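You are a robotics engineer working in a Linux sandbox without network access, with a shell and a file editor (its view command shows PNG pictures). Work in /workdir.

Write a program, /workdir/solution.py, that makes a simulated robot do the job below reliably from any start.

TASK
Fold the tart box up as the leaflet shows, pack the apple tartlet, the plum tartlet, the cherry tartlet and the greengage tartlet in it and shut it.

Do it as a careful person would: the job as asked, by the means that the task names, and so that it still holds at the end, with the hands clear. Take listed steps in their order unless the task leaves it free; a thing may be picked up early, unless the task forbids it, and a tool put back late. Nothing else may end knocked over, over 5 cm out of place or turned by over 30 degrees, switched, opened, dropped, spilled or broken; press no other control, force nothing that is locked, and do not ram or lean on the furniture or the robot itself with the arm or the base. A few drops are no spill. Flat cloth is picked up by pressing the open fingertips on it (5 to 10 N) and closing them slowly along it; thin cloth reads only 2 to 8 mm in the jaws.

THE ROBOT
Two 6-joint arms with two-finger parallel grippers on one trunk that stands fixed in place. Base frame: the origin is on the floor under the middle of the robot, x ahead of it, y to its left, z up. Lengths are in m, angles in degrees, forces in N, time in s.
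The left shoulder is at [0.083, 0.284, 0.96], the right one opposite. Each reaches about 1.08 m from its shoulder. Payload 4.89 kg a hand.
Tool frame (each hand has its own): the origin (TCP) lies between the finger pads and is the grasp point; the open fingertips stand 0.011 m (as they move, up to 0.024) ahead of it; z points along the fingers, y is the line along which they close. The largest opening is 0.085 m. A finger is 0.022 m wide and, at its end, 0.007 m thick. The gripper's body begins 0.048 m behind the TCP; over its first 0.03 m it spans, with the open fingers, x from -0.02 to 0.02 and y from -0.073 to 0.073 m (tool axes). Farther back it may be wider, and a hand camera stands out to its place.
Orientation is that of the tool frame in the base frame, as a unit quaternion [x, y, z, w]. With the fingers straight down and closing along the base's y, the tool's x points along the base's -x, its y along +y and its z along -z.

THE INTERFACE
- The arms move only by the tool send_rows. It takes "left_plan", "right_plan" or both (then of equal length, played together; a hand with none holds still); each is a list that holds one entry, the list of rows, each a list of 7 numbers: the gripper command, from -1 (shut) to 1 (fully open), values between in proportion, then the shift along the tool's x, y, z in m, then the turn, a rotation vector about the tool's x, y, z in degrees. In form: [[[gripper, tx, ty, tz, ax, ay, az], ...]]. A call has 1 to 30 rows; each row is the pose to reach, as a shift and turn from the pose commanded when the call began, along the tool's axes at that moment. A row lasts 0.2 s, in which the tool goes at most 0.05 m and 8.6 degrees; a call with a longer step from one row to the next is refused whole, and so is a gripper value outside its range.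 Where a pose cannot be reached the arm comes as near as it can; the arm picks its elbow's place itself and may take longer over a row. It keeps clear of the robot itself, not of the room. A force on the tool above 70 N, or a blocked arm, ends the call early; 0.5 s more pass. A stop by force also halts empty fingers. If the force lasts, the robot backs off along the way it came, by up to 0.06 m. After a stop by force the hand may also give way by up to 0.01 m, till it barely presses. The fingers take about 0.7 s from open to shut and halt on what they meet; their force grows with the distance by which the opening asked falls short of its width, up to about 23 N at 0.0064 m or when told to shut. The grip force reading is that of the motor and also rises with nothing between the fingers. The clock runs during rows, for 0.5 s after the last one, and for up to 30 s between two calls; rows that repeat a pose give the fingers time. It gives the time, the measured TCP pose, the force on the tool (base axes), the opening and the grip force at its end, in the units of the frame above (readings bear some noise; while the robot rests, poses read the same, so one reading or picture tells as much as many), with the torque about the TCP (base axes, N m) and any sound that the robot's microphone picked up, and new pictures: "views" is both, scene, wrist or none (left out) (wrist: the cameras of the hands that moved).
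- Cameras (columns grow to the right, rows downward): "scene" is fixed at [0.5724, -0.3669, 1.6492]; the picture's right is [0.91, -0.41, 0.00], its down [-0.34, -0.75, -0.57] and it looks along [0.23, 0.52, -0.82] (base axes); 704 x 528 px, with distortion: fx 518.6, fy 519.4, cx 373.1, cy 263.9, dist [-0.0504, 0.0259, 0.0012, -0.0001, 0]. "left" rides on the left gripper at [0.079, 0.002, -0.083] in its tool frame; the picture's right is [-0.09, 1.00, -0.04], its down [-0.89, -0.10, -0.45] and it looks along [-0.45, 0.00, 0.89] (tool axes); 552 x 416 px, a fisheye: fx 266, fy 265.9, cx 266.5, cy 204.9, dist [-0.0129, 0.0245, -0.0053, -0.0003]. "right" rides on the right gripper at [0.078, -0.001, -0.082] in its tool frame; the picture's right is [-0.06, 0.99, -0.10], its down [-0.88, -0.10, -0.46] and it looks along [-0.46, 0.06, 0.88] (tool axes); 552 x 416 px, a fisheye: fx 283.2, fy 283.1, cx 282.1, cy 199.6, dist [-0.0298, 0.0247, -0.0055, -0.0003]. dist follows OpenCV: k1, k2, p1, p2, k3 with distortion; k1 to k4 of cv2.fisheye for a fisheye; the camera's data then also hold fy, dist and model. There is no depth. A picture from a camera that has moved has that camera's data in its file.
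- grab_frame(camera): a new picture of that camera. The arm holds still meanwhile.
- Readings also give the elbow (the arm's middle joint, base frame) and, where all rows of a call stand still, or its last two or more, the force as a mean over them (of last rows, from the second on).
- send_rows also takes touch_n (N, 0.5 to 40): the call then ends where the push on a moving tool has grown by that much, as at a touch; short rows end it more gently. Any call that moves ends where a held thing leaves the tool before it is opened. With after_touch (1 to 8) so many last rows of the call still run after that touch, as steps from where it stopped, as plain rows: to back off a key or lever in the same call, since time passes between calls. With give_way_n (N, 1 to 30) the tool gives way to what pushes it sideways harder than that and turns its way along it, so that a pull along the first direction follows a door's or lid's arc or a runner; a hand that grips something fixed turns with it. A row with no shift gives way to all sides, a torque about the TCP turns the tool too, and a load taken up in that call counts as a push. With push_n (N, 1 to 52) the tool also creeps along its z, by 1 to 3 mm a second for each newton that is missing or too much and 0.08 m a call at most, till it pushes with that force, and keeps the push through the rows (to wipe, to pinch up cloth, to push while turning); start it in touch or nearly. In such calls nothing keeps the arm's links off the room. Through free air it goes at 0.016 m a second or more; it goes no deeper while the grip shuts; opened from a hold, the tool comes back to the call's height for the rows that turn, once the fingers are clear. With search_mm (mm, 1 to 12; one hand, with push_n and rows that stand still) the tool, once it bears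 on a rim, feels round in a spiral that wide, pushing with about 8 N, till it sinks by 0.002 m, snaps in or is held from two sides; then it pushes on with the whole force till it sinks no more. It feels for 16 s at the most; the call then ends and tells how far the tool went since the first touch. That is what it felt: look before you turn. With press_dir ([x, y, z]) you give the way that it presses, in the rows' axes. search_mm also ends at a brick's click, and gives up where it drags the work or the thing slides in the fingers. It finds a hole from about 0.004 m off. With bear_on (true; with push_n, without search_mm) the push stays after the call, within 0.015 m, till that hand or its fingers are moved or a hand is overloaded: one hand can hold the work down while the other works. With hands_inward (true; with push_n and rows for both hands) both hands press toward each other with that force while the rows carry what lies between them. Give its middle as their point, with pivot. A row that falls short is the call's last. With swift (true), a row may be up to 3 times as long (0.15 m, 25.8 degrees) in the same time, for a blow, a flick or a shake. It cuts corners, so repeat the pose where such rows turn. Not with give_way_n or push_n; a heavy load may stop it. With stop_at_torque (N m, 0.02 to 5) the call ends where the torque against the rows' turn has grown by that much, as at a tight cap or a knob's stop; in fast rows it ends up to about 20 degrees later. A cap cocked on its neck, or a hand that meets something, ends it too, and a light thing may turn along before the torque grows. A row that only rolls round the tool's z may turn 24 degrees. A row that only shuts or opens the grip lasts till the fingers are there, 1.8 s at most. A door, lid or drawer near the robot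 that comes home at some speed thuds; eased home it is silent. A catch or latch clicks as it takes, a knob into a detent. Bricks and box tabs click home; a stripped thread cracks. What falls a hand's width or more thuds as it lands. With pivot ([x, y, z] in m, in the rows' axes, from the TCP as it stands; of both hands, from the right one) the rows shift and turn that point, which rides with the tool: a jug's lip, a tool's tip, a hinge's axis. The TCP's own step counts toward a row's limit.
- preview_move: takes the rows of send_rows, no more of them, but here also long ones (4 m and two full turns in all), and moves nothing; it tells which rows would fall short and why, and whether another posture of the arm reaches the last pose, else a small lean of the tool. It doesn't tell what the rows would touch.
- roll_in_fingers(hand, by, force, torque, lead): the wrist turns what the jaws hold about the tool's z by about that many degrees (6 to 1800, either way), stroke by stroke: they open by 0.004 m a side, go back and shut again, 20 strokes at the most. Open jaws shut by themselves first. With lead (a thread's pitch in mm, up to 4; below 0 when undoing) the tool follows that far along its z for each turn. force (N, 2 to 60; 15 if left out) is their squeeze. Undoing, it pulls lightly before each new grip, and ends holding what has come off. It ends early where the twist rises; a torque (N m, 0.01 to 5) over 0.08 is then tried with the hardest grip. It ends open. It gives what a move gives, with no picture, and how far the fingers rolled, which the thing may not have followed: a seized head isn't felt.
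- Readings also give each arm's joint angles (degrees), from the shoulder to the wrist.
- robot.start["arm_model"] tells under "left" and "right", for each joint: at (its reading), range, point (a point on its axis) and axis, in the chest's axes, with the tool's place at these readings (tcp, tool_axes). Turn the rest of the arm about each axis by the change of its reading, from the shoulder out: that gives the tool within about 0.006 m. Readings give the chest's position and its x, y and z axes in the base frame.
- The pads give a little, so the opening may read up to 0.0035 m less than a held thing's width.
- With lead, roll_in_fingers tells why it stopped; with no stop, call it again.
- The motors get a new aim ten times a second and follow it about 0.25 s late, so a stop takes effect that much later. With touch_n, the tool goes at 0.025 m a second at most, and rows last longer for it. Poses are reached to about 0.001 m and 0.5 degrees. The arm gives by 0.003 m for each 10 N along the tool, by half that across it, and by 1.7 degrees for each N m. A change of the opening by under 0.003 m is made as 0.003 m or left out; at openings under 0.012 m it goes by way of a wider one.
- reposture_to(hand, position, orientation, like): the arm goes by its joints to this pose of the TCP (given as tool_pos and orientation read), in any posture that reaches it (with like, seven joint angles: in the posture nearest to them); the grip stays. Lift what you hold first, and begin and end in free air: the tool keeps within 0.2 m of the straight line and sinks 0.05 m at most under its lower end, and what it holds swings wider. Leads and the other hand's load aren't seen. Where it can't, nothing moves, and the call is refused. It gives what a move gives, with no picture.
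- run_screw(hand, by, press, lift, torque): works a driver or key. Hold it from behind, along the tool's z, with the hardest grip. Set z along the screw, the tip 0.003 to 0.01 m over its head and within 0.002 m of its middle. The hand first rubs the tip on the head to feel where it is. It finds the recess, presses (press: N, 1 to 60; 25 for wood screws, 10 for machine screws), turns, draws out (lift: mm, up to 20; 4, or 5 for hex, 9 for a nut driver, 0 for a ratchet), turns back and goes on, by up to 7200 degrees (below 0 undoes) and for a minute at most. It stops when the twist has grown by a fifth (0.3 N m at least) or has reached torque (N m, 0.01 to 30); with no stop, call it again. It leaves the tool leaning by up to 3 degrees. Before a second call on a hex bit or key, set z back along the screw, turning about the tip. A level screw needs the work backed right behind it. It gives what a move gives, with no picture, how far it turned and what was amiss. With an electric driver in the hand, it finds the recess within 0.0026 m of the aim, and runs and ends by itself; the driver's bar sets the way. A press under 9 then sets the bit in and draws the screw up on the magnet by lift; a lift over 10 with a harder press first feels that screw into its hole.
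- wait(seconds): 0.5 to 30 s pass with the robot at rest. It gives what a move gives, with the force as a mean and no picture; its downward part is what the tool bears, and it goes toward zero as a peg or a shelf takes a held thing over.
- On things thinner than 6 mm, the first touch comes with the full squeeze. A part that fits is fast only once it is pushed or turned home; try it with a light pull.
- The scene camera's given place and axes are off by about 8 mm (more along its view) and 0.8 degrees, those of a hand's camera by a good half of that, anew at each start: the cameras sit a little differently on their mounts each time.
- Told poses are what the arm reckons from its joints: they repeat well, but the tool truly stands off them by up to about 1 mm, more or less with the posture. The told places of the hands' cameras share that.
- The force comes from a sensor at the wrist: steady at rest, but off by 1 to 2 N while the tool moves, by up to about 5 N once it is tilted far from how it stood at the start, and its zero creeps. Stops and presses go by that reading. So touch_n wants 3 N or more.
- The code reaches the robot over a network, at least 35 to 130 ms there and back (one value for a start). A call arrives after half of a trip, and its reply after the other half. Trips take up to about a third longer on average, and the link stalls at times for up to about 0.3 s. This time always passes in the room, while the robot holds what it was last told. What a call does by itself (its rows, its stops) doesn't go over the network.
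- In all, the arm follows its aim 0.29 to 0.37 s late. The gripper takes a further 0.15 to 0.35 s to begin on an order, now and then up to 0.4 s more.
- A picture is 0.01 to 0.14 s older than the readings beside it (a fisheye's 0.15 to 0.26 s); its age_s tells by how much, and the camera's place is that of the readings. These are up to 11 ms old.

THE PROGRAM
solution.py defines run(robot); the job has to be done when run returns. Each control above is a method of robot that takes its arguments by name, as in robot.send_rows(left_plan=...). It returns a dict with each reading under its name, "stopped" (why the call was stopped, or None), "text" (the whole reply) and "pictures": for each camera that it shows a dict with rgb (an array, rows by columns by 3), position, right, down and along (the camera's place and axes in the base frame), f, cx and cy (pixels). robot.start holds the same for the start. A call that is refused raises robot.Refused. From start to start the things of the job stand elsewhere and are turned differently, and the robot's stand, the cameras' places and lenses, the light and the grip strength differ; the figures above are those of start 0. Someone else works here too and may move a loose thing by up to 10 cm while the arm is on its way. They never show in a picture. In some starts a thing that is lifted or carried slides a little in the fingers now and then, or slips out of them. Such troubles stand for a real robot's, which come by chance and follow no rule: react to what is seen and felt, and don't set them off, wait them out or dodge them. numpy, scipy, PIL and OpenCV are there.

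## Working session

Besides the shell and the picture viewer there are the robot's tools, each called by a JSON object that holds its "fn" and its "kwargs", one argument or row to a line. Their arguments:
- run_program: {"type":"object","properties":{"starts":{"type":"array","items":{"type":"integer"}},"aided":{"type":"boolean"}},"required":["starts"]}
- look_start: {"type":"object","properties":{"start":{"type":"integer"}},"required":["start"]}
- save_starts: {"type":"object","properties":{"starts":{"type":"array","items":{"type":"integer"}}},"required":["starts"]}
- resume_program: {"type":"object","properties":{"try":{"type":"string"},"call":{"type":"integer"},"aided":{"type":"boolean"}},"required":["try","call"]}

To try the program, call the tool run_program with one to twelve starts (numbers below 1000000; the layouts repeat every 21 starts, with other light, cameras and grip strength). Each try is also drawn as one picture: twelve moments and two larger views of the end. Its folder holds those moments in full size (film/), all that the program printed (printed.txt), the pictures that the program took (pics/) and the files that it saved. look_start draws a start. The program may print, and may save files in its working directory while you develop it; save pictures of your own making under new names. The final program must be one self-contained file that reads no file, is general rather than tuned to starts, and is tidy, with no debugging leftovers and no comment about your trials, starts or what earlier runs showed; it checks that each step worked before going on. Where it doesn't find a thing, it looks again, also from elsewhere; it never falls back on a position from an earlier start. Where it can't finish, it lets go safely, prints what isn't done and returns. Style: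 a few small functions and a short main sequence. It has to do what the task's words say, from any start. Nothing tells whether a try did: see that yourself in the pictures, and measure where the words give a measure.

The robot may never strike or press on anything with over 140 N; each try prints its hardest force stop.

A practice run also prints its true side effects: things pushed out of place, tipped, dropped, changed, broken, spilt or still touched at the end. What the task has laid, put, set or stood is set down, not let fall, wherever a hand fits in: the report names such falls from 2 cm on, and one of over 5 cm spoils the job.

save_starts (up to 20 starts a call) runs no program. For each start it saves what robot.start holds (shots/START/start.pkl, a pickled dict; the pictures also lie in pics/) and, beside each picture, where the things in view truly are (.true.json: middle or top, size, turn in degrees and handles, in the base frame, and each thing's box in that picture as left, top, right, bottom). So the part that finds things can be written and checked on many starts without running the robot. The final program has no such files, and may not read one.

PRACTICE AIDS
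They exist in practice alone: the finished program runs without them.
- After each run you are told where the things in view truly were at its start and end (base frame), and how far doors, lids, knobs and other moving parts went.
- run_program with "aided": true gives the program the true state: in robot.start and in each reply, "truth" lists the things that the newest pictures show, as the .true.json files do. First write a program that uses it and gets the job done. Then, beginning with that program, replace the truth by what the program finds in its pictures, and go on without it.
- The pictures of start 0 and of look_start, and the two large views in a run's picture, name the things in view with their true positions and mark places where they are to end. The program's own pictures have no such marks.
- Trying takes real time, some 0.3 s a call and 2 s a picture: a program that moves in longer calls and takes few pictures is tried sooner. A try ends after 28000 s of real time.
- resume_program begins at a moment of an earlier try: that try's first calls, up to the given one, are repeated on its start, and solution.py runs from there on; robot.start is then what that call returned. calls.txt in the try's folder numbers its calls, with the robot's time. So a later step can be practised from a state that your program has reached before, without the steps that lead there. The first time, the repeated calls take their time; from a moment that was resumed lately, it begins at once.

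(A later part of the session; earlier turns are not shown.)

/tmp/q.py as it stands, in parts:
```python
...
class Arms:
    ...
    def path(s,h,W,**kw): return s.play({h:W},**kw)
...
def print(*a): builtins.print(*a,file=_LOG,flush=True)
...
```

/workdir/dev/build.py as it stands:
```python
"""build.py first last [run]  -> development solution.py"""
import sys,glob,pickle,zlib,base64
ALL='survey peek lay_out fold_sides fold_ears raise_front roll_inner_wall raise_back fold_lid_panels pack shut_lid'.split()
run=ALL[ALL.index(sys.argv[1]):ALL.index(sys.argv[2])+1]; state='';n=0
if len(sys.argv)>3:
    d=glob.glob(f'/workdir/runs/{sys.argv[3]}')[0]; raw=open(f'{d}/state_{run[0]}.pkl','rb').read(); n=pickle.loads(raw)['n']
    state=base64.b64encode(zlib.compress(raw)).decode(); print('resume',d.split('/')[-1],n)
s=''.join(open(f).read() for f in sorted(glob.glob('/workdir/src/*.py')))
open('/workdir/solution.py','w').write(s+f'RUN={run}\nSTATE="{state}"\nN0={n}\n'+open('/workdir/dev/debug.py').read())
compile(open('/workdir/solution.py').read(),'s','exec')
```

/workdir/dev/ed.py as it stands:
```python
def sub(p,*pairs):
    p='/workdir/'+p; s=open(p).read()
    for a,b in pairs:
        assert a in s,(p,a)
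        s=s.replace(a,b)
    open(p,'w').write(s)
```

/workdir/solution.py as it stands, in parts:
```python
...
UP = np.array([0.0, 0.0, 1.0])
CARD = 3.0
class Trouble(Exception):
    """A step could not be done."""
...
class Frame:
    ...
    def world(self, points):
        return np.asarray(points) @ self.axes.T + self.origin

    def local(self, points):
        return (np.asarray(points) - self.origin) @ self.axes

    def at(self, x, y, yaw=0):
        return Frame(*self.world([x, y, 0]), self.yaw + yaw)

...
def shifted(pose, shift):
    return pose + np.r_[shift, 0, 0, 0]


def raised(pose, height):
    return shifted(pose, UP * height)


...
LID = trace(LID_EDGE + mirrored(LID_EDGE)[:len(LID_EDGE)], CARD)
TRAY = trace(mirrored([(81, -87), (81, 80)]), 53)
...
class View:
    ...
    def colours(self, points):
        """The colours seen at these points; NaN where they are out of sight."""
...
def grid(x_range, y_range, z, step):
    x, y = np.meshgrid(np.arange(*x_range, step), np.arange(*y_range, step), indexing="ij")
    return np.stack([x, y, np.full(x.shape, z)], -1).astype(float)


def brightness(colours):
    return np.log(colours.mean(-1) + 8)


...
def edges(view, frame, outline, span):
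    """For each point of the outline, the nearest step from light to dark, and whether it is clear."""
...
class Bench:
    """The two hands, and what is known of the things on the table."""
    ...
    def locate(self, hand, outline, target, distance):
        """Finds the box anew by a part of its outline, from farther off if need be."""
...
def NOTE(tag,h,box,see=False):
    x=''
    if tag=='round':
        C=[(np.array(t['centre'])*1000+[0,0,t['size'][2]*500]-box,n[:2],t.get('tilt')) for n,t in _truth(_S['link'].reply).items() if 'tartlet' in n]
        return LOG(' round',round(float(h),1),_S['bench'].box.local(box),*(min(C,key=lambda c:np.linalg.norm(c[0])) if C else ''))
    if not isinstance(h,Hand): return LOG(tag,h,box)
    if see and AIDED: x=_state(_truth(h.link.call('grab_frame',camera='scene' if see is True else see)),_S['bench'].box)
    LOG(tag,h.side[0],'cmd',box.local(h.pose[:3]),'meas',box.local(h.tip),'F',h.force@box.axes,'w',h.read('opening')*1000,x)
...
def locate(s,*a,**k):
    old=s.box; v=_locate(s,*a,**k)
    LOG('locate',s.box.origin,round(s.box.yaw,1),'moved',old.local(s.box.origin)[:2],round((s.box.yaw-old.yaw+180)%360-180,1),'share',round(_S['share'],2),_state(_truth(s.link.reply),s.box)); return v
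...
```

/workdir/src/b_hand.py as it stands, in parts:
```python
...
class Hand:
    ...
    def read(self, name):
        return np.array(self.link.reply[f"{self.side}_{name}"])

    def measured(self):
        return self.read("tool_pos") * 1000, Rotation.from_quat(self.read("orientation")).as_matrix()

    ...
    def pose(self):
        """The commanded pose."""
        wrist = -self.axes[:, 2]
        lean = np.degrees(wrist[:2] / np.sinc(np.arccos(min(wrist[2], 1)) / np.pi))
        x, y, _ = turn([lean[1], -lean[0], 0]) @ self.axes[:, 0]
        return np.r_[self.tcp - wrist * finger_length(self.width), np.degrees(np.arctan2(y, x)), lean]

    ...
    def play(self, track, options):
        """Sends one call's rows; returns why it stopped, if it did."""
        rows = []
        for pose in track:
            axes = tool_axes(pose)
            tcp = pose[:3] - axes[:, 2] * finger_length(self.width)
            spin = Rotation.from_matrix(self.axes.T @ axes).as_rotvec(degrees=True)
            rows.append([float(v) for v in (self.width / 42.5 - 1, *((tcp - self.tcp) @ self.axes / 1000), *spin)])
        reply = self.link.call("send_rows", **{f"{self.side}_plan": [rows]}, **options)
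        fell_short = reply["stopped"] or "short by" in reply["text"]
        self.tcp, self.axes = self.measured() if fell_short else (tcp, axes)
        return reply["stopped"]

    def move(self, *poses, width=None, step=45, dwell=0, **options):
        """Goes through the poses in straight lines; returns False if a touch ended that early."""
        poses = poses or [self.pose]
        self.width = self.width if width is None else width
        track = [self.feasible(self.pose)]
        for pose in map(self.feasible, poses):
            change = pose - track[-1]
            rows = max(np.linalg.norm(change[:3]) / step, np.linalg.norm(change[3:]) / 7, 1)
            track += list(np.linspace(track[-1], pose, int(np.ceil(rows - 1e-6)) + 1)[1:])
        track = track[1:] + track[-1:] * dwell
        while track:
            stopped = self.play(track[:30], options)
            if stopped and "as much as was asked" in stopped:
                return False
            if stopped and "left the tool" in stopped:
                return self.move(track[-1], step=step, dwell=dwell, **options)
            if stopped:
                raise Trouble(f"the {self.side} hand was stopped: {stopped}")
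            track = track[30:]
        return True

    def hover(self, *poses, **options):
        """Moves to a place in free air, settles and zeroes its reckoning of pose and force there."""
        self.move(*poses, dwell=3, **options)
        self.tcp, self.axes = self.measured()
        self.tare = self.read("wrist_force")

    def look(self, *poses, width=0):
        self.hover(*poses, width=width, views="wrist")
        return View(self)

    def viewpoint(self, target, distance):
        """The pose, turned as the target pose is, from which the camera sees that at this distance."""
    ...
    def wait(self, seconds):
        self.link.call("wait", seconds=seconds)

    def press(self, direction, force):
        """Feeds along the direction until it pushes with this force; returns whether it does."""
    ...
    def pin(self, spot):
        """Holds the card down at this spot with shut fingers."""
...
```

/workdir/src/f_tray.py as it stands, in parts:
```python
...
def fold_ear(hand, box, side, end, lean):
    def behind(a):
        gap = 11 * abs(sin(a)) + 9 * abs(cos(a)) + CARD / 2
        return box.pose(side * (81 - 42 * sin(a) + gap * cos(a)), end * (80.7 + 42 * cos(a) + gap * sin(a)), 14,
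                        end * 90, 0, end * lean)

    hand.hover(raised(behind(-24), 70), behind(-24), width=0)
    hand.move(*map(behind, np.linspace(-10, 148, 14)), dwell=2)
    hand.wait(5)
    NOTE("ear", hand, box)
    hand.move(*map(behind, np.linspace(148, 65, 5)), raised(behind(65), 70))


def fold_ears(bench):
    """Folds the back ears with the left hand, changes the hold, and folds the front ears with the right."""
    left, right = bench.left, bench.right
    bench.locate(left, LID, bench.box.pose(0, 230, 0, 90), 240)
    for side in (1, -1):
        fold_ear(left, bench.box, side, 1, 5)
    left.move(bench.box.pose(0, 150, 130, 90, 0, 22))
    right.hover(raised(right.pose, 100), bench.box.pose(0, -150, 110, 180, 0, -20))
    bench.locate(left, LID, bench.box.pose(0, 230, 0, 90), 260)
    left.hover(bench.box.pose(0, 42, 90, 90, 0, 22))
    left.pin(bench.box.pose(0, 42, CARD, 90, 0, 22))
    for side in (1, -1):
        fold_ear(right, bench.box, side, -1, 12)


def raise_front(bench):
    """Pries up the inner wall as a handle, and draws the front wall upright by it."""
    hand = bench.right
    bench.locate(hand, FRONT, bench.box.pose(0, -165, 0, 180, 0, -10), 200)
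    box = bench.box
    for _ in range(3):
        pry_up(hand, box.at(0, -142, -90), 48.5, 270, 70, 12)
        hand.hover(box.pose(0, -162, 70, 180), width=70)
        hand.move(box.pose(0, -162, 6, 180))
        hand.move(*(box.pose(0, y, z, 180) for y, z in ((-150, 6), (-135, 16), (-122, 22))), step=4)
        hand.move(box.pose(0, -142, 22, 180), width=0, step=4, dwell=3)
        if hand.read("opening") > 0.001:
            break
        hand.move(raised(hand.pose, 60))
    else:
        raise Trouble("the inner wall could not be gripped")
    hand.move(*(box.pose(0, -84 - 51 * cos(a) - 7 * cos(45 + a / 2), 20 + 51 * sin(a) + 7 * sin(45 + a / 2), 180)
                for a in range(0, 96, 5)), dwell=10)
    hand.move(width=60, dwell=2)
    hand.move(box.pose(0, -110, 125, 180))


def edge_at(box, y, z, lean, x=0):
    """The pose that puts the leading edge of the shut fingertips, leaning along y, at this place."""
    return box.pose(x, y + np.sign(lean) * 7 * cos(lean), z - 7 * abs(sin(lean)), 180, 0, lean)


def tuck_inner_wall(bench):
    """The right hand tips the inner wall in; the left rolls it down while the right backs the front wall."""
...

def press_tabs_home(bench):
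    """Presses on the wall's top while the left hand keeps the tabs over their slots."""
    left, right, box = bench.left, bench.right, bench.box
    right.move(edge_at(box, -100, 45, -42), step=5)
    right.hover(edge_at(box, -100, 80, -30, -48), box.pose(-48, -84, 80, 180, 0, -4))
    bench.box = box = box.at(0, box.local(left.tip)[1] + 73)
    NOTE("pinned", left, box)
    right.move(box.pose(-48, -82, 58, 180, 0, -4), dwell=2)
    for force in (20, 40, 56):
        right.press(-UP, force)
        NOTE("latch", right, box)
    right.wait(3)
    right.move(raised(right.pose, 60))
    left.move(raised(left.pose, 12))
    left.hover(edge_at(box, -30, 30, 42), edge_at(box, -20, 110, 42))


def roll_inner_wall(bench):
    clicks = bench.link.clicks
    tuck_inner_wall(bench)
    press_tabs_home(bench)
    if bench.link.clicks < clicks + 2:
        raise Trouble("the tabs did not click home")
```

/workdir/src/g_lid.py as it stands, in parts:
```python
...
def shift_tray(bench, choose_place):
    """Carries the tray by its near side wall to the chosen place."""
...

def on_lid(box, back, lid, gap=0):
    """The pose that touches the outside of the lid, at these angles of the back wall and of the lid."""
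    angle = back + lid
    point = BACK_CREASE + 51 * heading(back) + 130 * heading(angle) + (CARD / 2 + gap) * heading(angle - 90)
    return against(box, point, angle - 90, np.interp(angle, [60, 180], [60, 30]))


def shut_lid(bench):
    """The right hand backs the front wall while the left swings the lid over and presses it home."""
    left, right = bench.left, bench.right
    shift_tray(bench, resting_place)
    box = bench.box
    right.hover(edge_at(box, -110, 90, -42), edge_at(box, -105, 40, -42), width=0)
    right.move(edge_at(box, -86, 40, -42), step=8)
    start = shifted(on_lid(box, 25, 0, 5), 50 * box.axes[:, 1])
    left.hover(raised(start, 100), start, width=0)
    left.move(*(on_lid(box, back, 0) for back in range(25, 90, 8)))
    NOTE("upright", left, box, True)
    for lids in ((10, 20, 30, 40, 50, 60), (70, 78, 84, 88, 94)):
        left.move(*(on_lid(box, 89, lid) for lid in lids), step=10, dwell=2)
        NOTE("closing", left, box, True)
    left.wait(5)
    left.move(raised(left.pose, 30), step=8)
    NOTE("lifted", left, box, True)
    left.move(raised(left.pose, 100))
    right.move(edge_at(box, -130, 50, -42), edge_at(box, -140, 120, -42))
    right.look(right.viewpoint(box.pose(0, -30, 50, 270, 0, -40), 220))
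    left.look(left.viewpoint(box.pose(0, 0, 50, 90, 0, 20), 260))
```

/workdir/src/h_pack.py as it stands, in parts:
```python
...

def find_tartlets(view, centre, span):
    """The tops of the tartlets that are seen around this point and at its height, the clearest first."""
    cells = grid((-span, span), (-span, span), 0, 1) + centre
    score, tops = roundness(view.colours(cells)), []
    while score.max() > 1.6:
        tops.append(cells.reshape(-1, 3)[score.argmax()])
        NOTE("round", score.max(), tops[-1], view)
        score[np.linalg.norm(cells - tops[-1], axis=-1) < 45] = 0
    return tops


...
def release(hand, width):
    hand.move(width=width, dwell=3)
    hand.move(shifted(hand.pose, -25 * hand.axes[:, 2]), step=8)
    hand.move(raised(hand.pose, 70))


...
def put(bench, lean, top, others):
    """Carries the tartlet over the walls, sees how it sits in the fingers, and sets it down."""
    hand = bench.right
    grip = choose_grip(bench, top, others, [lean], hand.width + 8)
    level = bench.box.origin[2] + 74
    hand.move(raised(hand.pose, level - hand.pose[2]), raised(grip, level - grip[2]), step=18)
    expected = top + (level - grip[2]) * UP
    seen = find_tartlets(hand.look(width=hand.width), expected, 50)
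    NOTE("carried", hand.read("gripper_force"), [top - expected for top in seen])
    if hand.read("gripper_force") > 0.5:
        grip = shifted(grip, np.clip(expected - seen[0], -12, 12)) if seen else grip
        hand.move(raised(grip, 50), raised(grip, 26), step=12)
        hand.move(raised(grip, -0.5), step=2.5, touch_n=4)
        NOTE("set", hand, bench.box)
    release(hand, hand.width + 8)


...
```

View /workdir/pics/a.png

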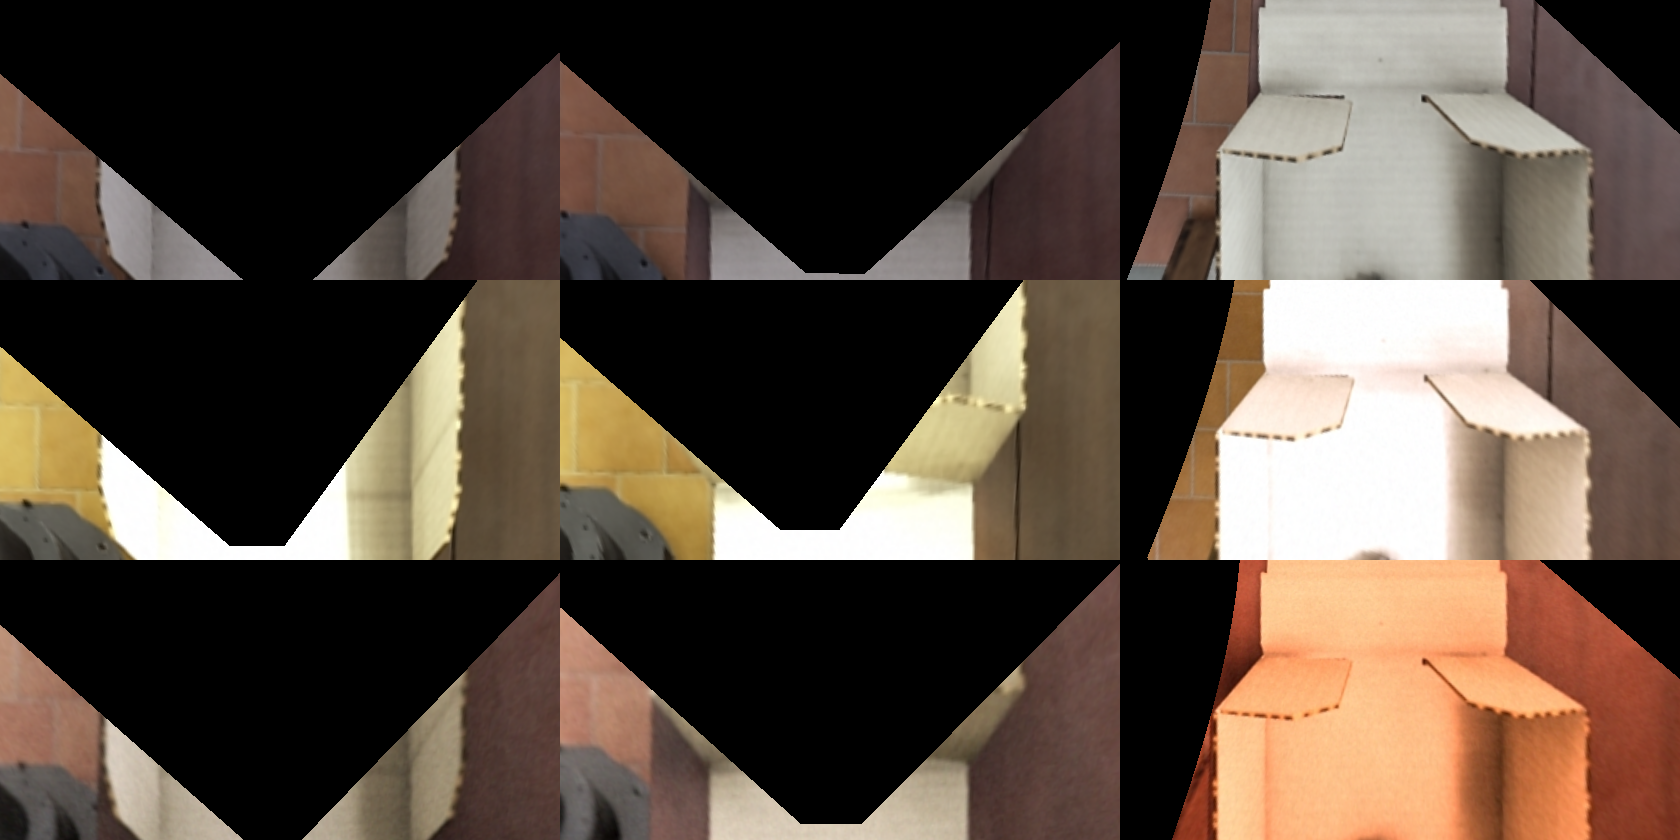

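```bash
cd /workdir && python - <<'E'
import sys; sys.path.insert(0,'dev')
from ed import sub
sub('src/b_hand.py',('''            stopped = self.play(track[:30], options)
            if stopped and "as much as was asked" in stopped:
                return False
            if stopped and "left the tool" in stopped:
                return self.move(track[-1], step=step, dwell=dwell, **options)
            if stopped:
                raise Trouble(f"the {self.side} hand was stopped: {stopped}")
            track = track[30:]
''','''            done, stopped = 30, self.play(track[:30], options)
            if "as much as was asked" in stopped:
                return False
            if "left the tool" in stopped:
                done = np.argmin([np.linalg.norm(pose[:3] - self.tip) for pose in track[:30]]) + 1
            elif stopped:
                raise Trouble(f"the {self.side} hand was {stopped}")
            track = track[done:]
'''),('return reply["stopped"]\n','return reply["stopped"] or ""\n'))
sub('src/h_pack.py',('def find_tartlets(view, centre, span):','def find_tartlets(view, centre, span, least=1.6):'),
('score.max() > 1.6','score.max() > least'),
('expected, 50)','expected, 40, least=0.8)'))
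s=open('src/f_tray.py').read()
a=s.index('def fold_ears'); b=s.index('def raise_front')
s=s[:a]+'''def ear_is_folded(view, box, side, end):
    """Whether the ear's cut edge shows as a dark line across the light card."""
    light = brightness(view.colours(box.world(grid((52, 76), (66, 98), 47, 0.5) * [side, end, 1])))
    dips = np.nan_to_num(gaussian_filter1d(light, 6, axis=1) - gaussian_filter1d(light, 1, axis=1)).max(1)
    NOTE("ear dip", side, dips.mean())
    return dips.mean() > 0.06


def fold_ear_pair(hand, box, end, lean):
    sides = (1, -1)
    for _ in range(3):
        for side in sides:
            fold_ear(hand, box, side, end, lean)
        view = hand.look(hand.viewpoint(box.pose(0, end * 84, 47, end * 90, 0, end * lean), 170))
        sides = [side for side in sides if not ear_is_folded(view, box, side, end)]
        if not sides:
            return
    raise Trouble("an ear does not stay folded")


def fold_ears(bench):
    """Folds the back ears with the left hand, changes the hold, and folds the front ears with the right."""
    left, right = bench.left, bench.right
    bench.locate(left, LID, bench.box.pose(0, 230, 0, 90), 240)
    fold_ear_pair(left, bench.box, 1, 5)
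    left.move(bench.box.pose(0, 150, 130, 90, 0, 22))
    right.hover(raised(right.pose, 100), bench.box.pose(0, -150, 110, 180, 0, -20))
    bench.locate(left, LID, bench.box.pose(0, 230, 0, 90), 260)
    left.hover(bench.box.pose(0, 42, 90, 90, 0, 22))
    left.pin(bench.box.pose(0, 42, CARD, 90, 0, 22))
    fold_ear_pair(right, bench.box, -1, 12)


'''+s[b:]
s=s.replace('    NOTE("ear", hand, box)\n','')
a=s.index('def press_tabs_home')
s=s[:a]+'''def press_tabs_home(bench):
    """Presses on the wall's top while the left hand keeps the tabs over their slots."""
    left, right, box = bench.left, bench.right, bench.box
    right.move(edge_at(box, -100, 45, -42), step=5)
    right.hover(edge_at(box, -100, 80, -30, -48), box.pose(-48, -84, 80, 180, 0, -4))
    for _ in range(3):
        bench.box = box = box.at(0, box.local(left.tip)[1] + 73)
        NOTE("pinned", left, box)
        right.move(box.pose(-48, -82, 58, 180, 0, -4), dwell=2)
        for force in (20, 40, 56):
            right.press(-UP, force)
            NOTE("latch", right, box)
        right.wait(3)
        right.move(box.pose(-48, -84, 80, 180, 0, -4), step=12)
        if bench.link.clicks >= 2:
            break
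        left.move(shifted(left.pose, -3 * box.axes[:, 1]), dwell=2)
    else:
        raise Trouble("the tabs do not click home")
    left.move(raised(left.pose, 12))
    left.hover(edge_at(box, -30, 30, 42), edge_at(box, -20, 110, 42))


def roll_inner_wall(bench):
    tuck_inner_wall(bench)
    press_tabs_home(bench)

'''
open('src/f_tray.py','w').write(s)
s=open('src/g_lid.py').read()
s=s[:s.index('def shut_lid')]+'''def lid_is_shut(bench):
    """A lid that stands open hides the tops of the side walls from above."""
    view = bench.right.look(bench.right.viewpoint(bench.box.pose(0, -10, 50, 270, 0, -10), 220))
    x, y, _ = TRAY[0].T
    _, clear = edges(view, bench.box, TRAY[:, (np.abs(x) > 80) & (np.abs(y) < 50)], 6)
    NOTE("shut share", clear.mean(), "")
    return clear.mean() > 0.3


def shut_lid(bench):
    """The right hand backs the front wall while the left swings the lid over and presses it home."""
    left, right = bench.left, bench.right
    shift_tray(bench, resting_place)
    box = bench.box
    swing = [on_lid(box, back, 0) for back in range(25, 89, 8)] + [on_lid(box, 89, lid) for lid in range(0, 40, 8)]
    start = shifted(swing[0], box.axes @ [0, 50, -5])
    left.hover(raised(start, 100), start, width=0)
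    for home in (94, 95, 96):
        right.hover(edge_at(box, -130, 150, -42), edge_at(box, -105, 40, -42), width=0)
        right.move(edge_at(box, -87, 40, -42), step=8)
        left.move(*swing, *(on_lid(box, 89, lid) for lid in np.linspace(40, home, 8)), step=12, dwell=2)
        NOTE("closed", left, box, True)
        left.wait(5)
        left.move(raised(left.pose, 30), step=8)
        left.move(raised(left.pose, 100), box.pose(0, 200, 200, 180, 0, 45))
        right.move(edge_at(box, -130, 50, -42), edge_at(box, -140, 150, -42))
        if lid_is_shut(bench):
            return
        swing = [on_lid(box, 89, 20)]
    raise Trouble("the lid springs open again")

'''
s=s.replace('def on_lid(box, back, lid, gap=0):','def on_lid(box, back, lid):').replace('(CARD / 2 + gap) *','CARD / 2 *')
open('src/g_lid.py','w').write(s)
s=open('src/h_pack.py').read()
open('src/h_pack.py','w').write('\n'+s.strip('\n')+'\n\n')
open('src/i_main.py','w').write('''
# ---------------------------------------------------------------- the job

def let_go(hand):
    """Sets down a tartlet if the hand holds one, opens the jaws and draws back."""
    try:
        hand.tcp, hand.axes = hand.measured()
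        if hand.width > 39 and hand.read("gripper_force") > 0.5:
            hand.move(raised(hand.pose, -70), step=2.5, touch_n=3)
        release(hand, min(hand.width + 8, 85))
    except (Trouble, hand.link.robot.Refused) as trouble:
        print(f"The {hand.side} hand could not draw back: {trouble}")


STEPS = [(survey, "find the blank"),
         (lay_out, "lay it within reach"),
         (fold_sides, "fold up the sides"),
         (fold_ears, "fold in the ears"),
         (raise_front, "raise the front wall"),
         (roll_inner_wall, "roll in the inner wall"),
         (raise_back, "raise the back wall"),
         (fold_lid_panels, "fold the lid's wings and flap"),
         (pack, "pack the tartlets"),
         (shut_lid, "shut the lid")]


def run(robot):
    bench = Bench(robot)
    for index, (step, _) in enumerate(STEPS):
        try:
            step(bench)
        except (Trouble, robot.Refused) as trouble:
            let_go(bench.right)
            let_go(bench.left)
            print(f"Stopped: {trouble}. Not done: {', '.join(name for _, name in STEPS[index:])}.")
            return
    print("The box is folded, packed and shut.")
''')
open('dev/final.py','w').write('''import glob,re
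s=''.join(open(f).read() for f in sorted(glob.glob('/workdir/src/*.py')))
s=''.join(l for l in s.splitlines(True) if not l.strip().startswith('NOTE('))
s=re.sub(r'\\n+(# -{20})',r'\\n\\n\\n\\1',s)
compile(s,'s','exec'); open('/workdir/solution.py','w').write(s); print(len(s.splitlines()),'lines; longest',max(map(len,s.splitlines())))
''')
sub('dev/build.py',("'survey peek lay_out","'survey lay_out"))
E
cat dev/t2.py | head -30; python dev/final.py; python dev/build.py survey shut_lid
```

```text
exec(open('/workdir/dev/off.py').read())
View.behind_fingers0=View.behind_fingers
class B: pass
o=[]; rng=np.random.default_rng(1)
for s in eval(sys.argv[1]):
    st=start(s); z=truth(s)['tart box']['centre'][2]*1000-1.5
    link=Link(Rb(st)); b=B(); b.left,b.right=Hand(link,'left'),Hand(link,'right'); V=[View(b.left),View(b.right)]
    View.behind_fingers=lambda s,p:False
    f=search(V,BLANK,740,(-400,900),range(0,360,3)); f.origin[2]=z; f,sh=fit(V,f,BLANK,calibrate=True)
    p=search(V,BOARD,z,(-650,200),range(0,180,5)); p,ps=fit(V,p,BOARD,(10,6))
    View.behind_fingers=View.behind_fingers0
    b.room=Room(V,f,p); b.box=f; marks=[]; t0=time.time(); n=0
    while folding_margins(b,place_of(b.box)).min()<0 and n<12:
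        m,i,w,O,T=plan_push(b); n+=1
        print('   ',m,np.round(O[-1]),round(np.angle(T[-1],deg=True)),'risk',push_risks(b,np.array([m]),np.array([i]),O[None],T[None]))
        for a in(-46j,46j): q=O+T*(m+a*i); marks.append((np.c_[q.real,q.imag],(255,0,0)))
        e=O[-1]+complex(*rng.normal(0,4,2)); b.box=Frame(e.real,e.imag,z,np.angle(T[-1],deg=True)+rng.normal(0,1.5))
    print(s,'pushes',n,folding_margins(b,place_of(b.box)).T,round(time.time()-t0,1),b.room.edge.origin)
    View.behind_fingers=lambda s,p:False
    im=draw(V,z,b.room,marks+[(b.box.world(BLANK[0]),(0,255,0))]); cv2.putText(im,f'{s}: {n}',(5,20),0,.6,(255,255,0),2); o.append(im)
sheet(o,4)
1142 lines; longest 120
```

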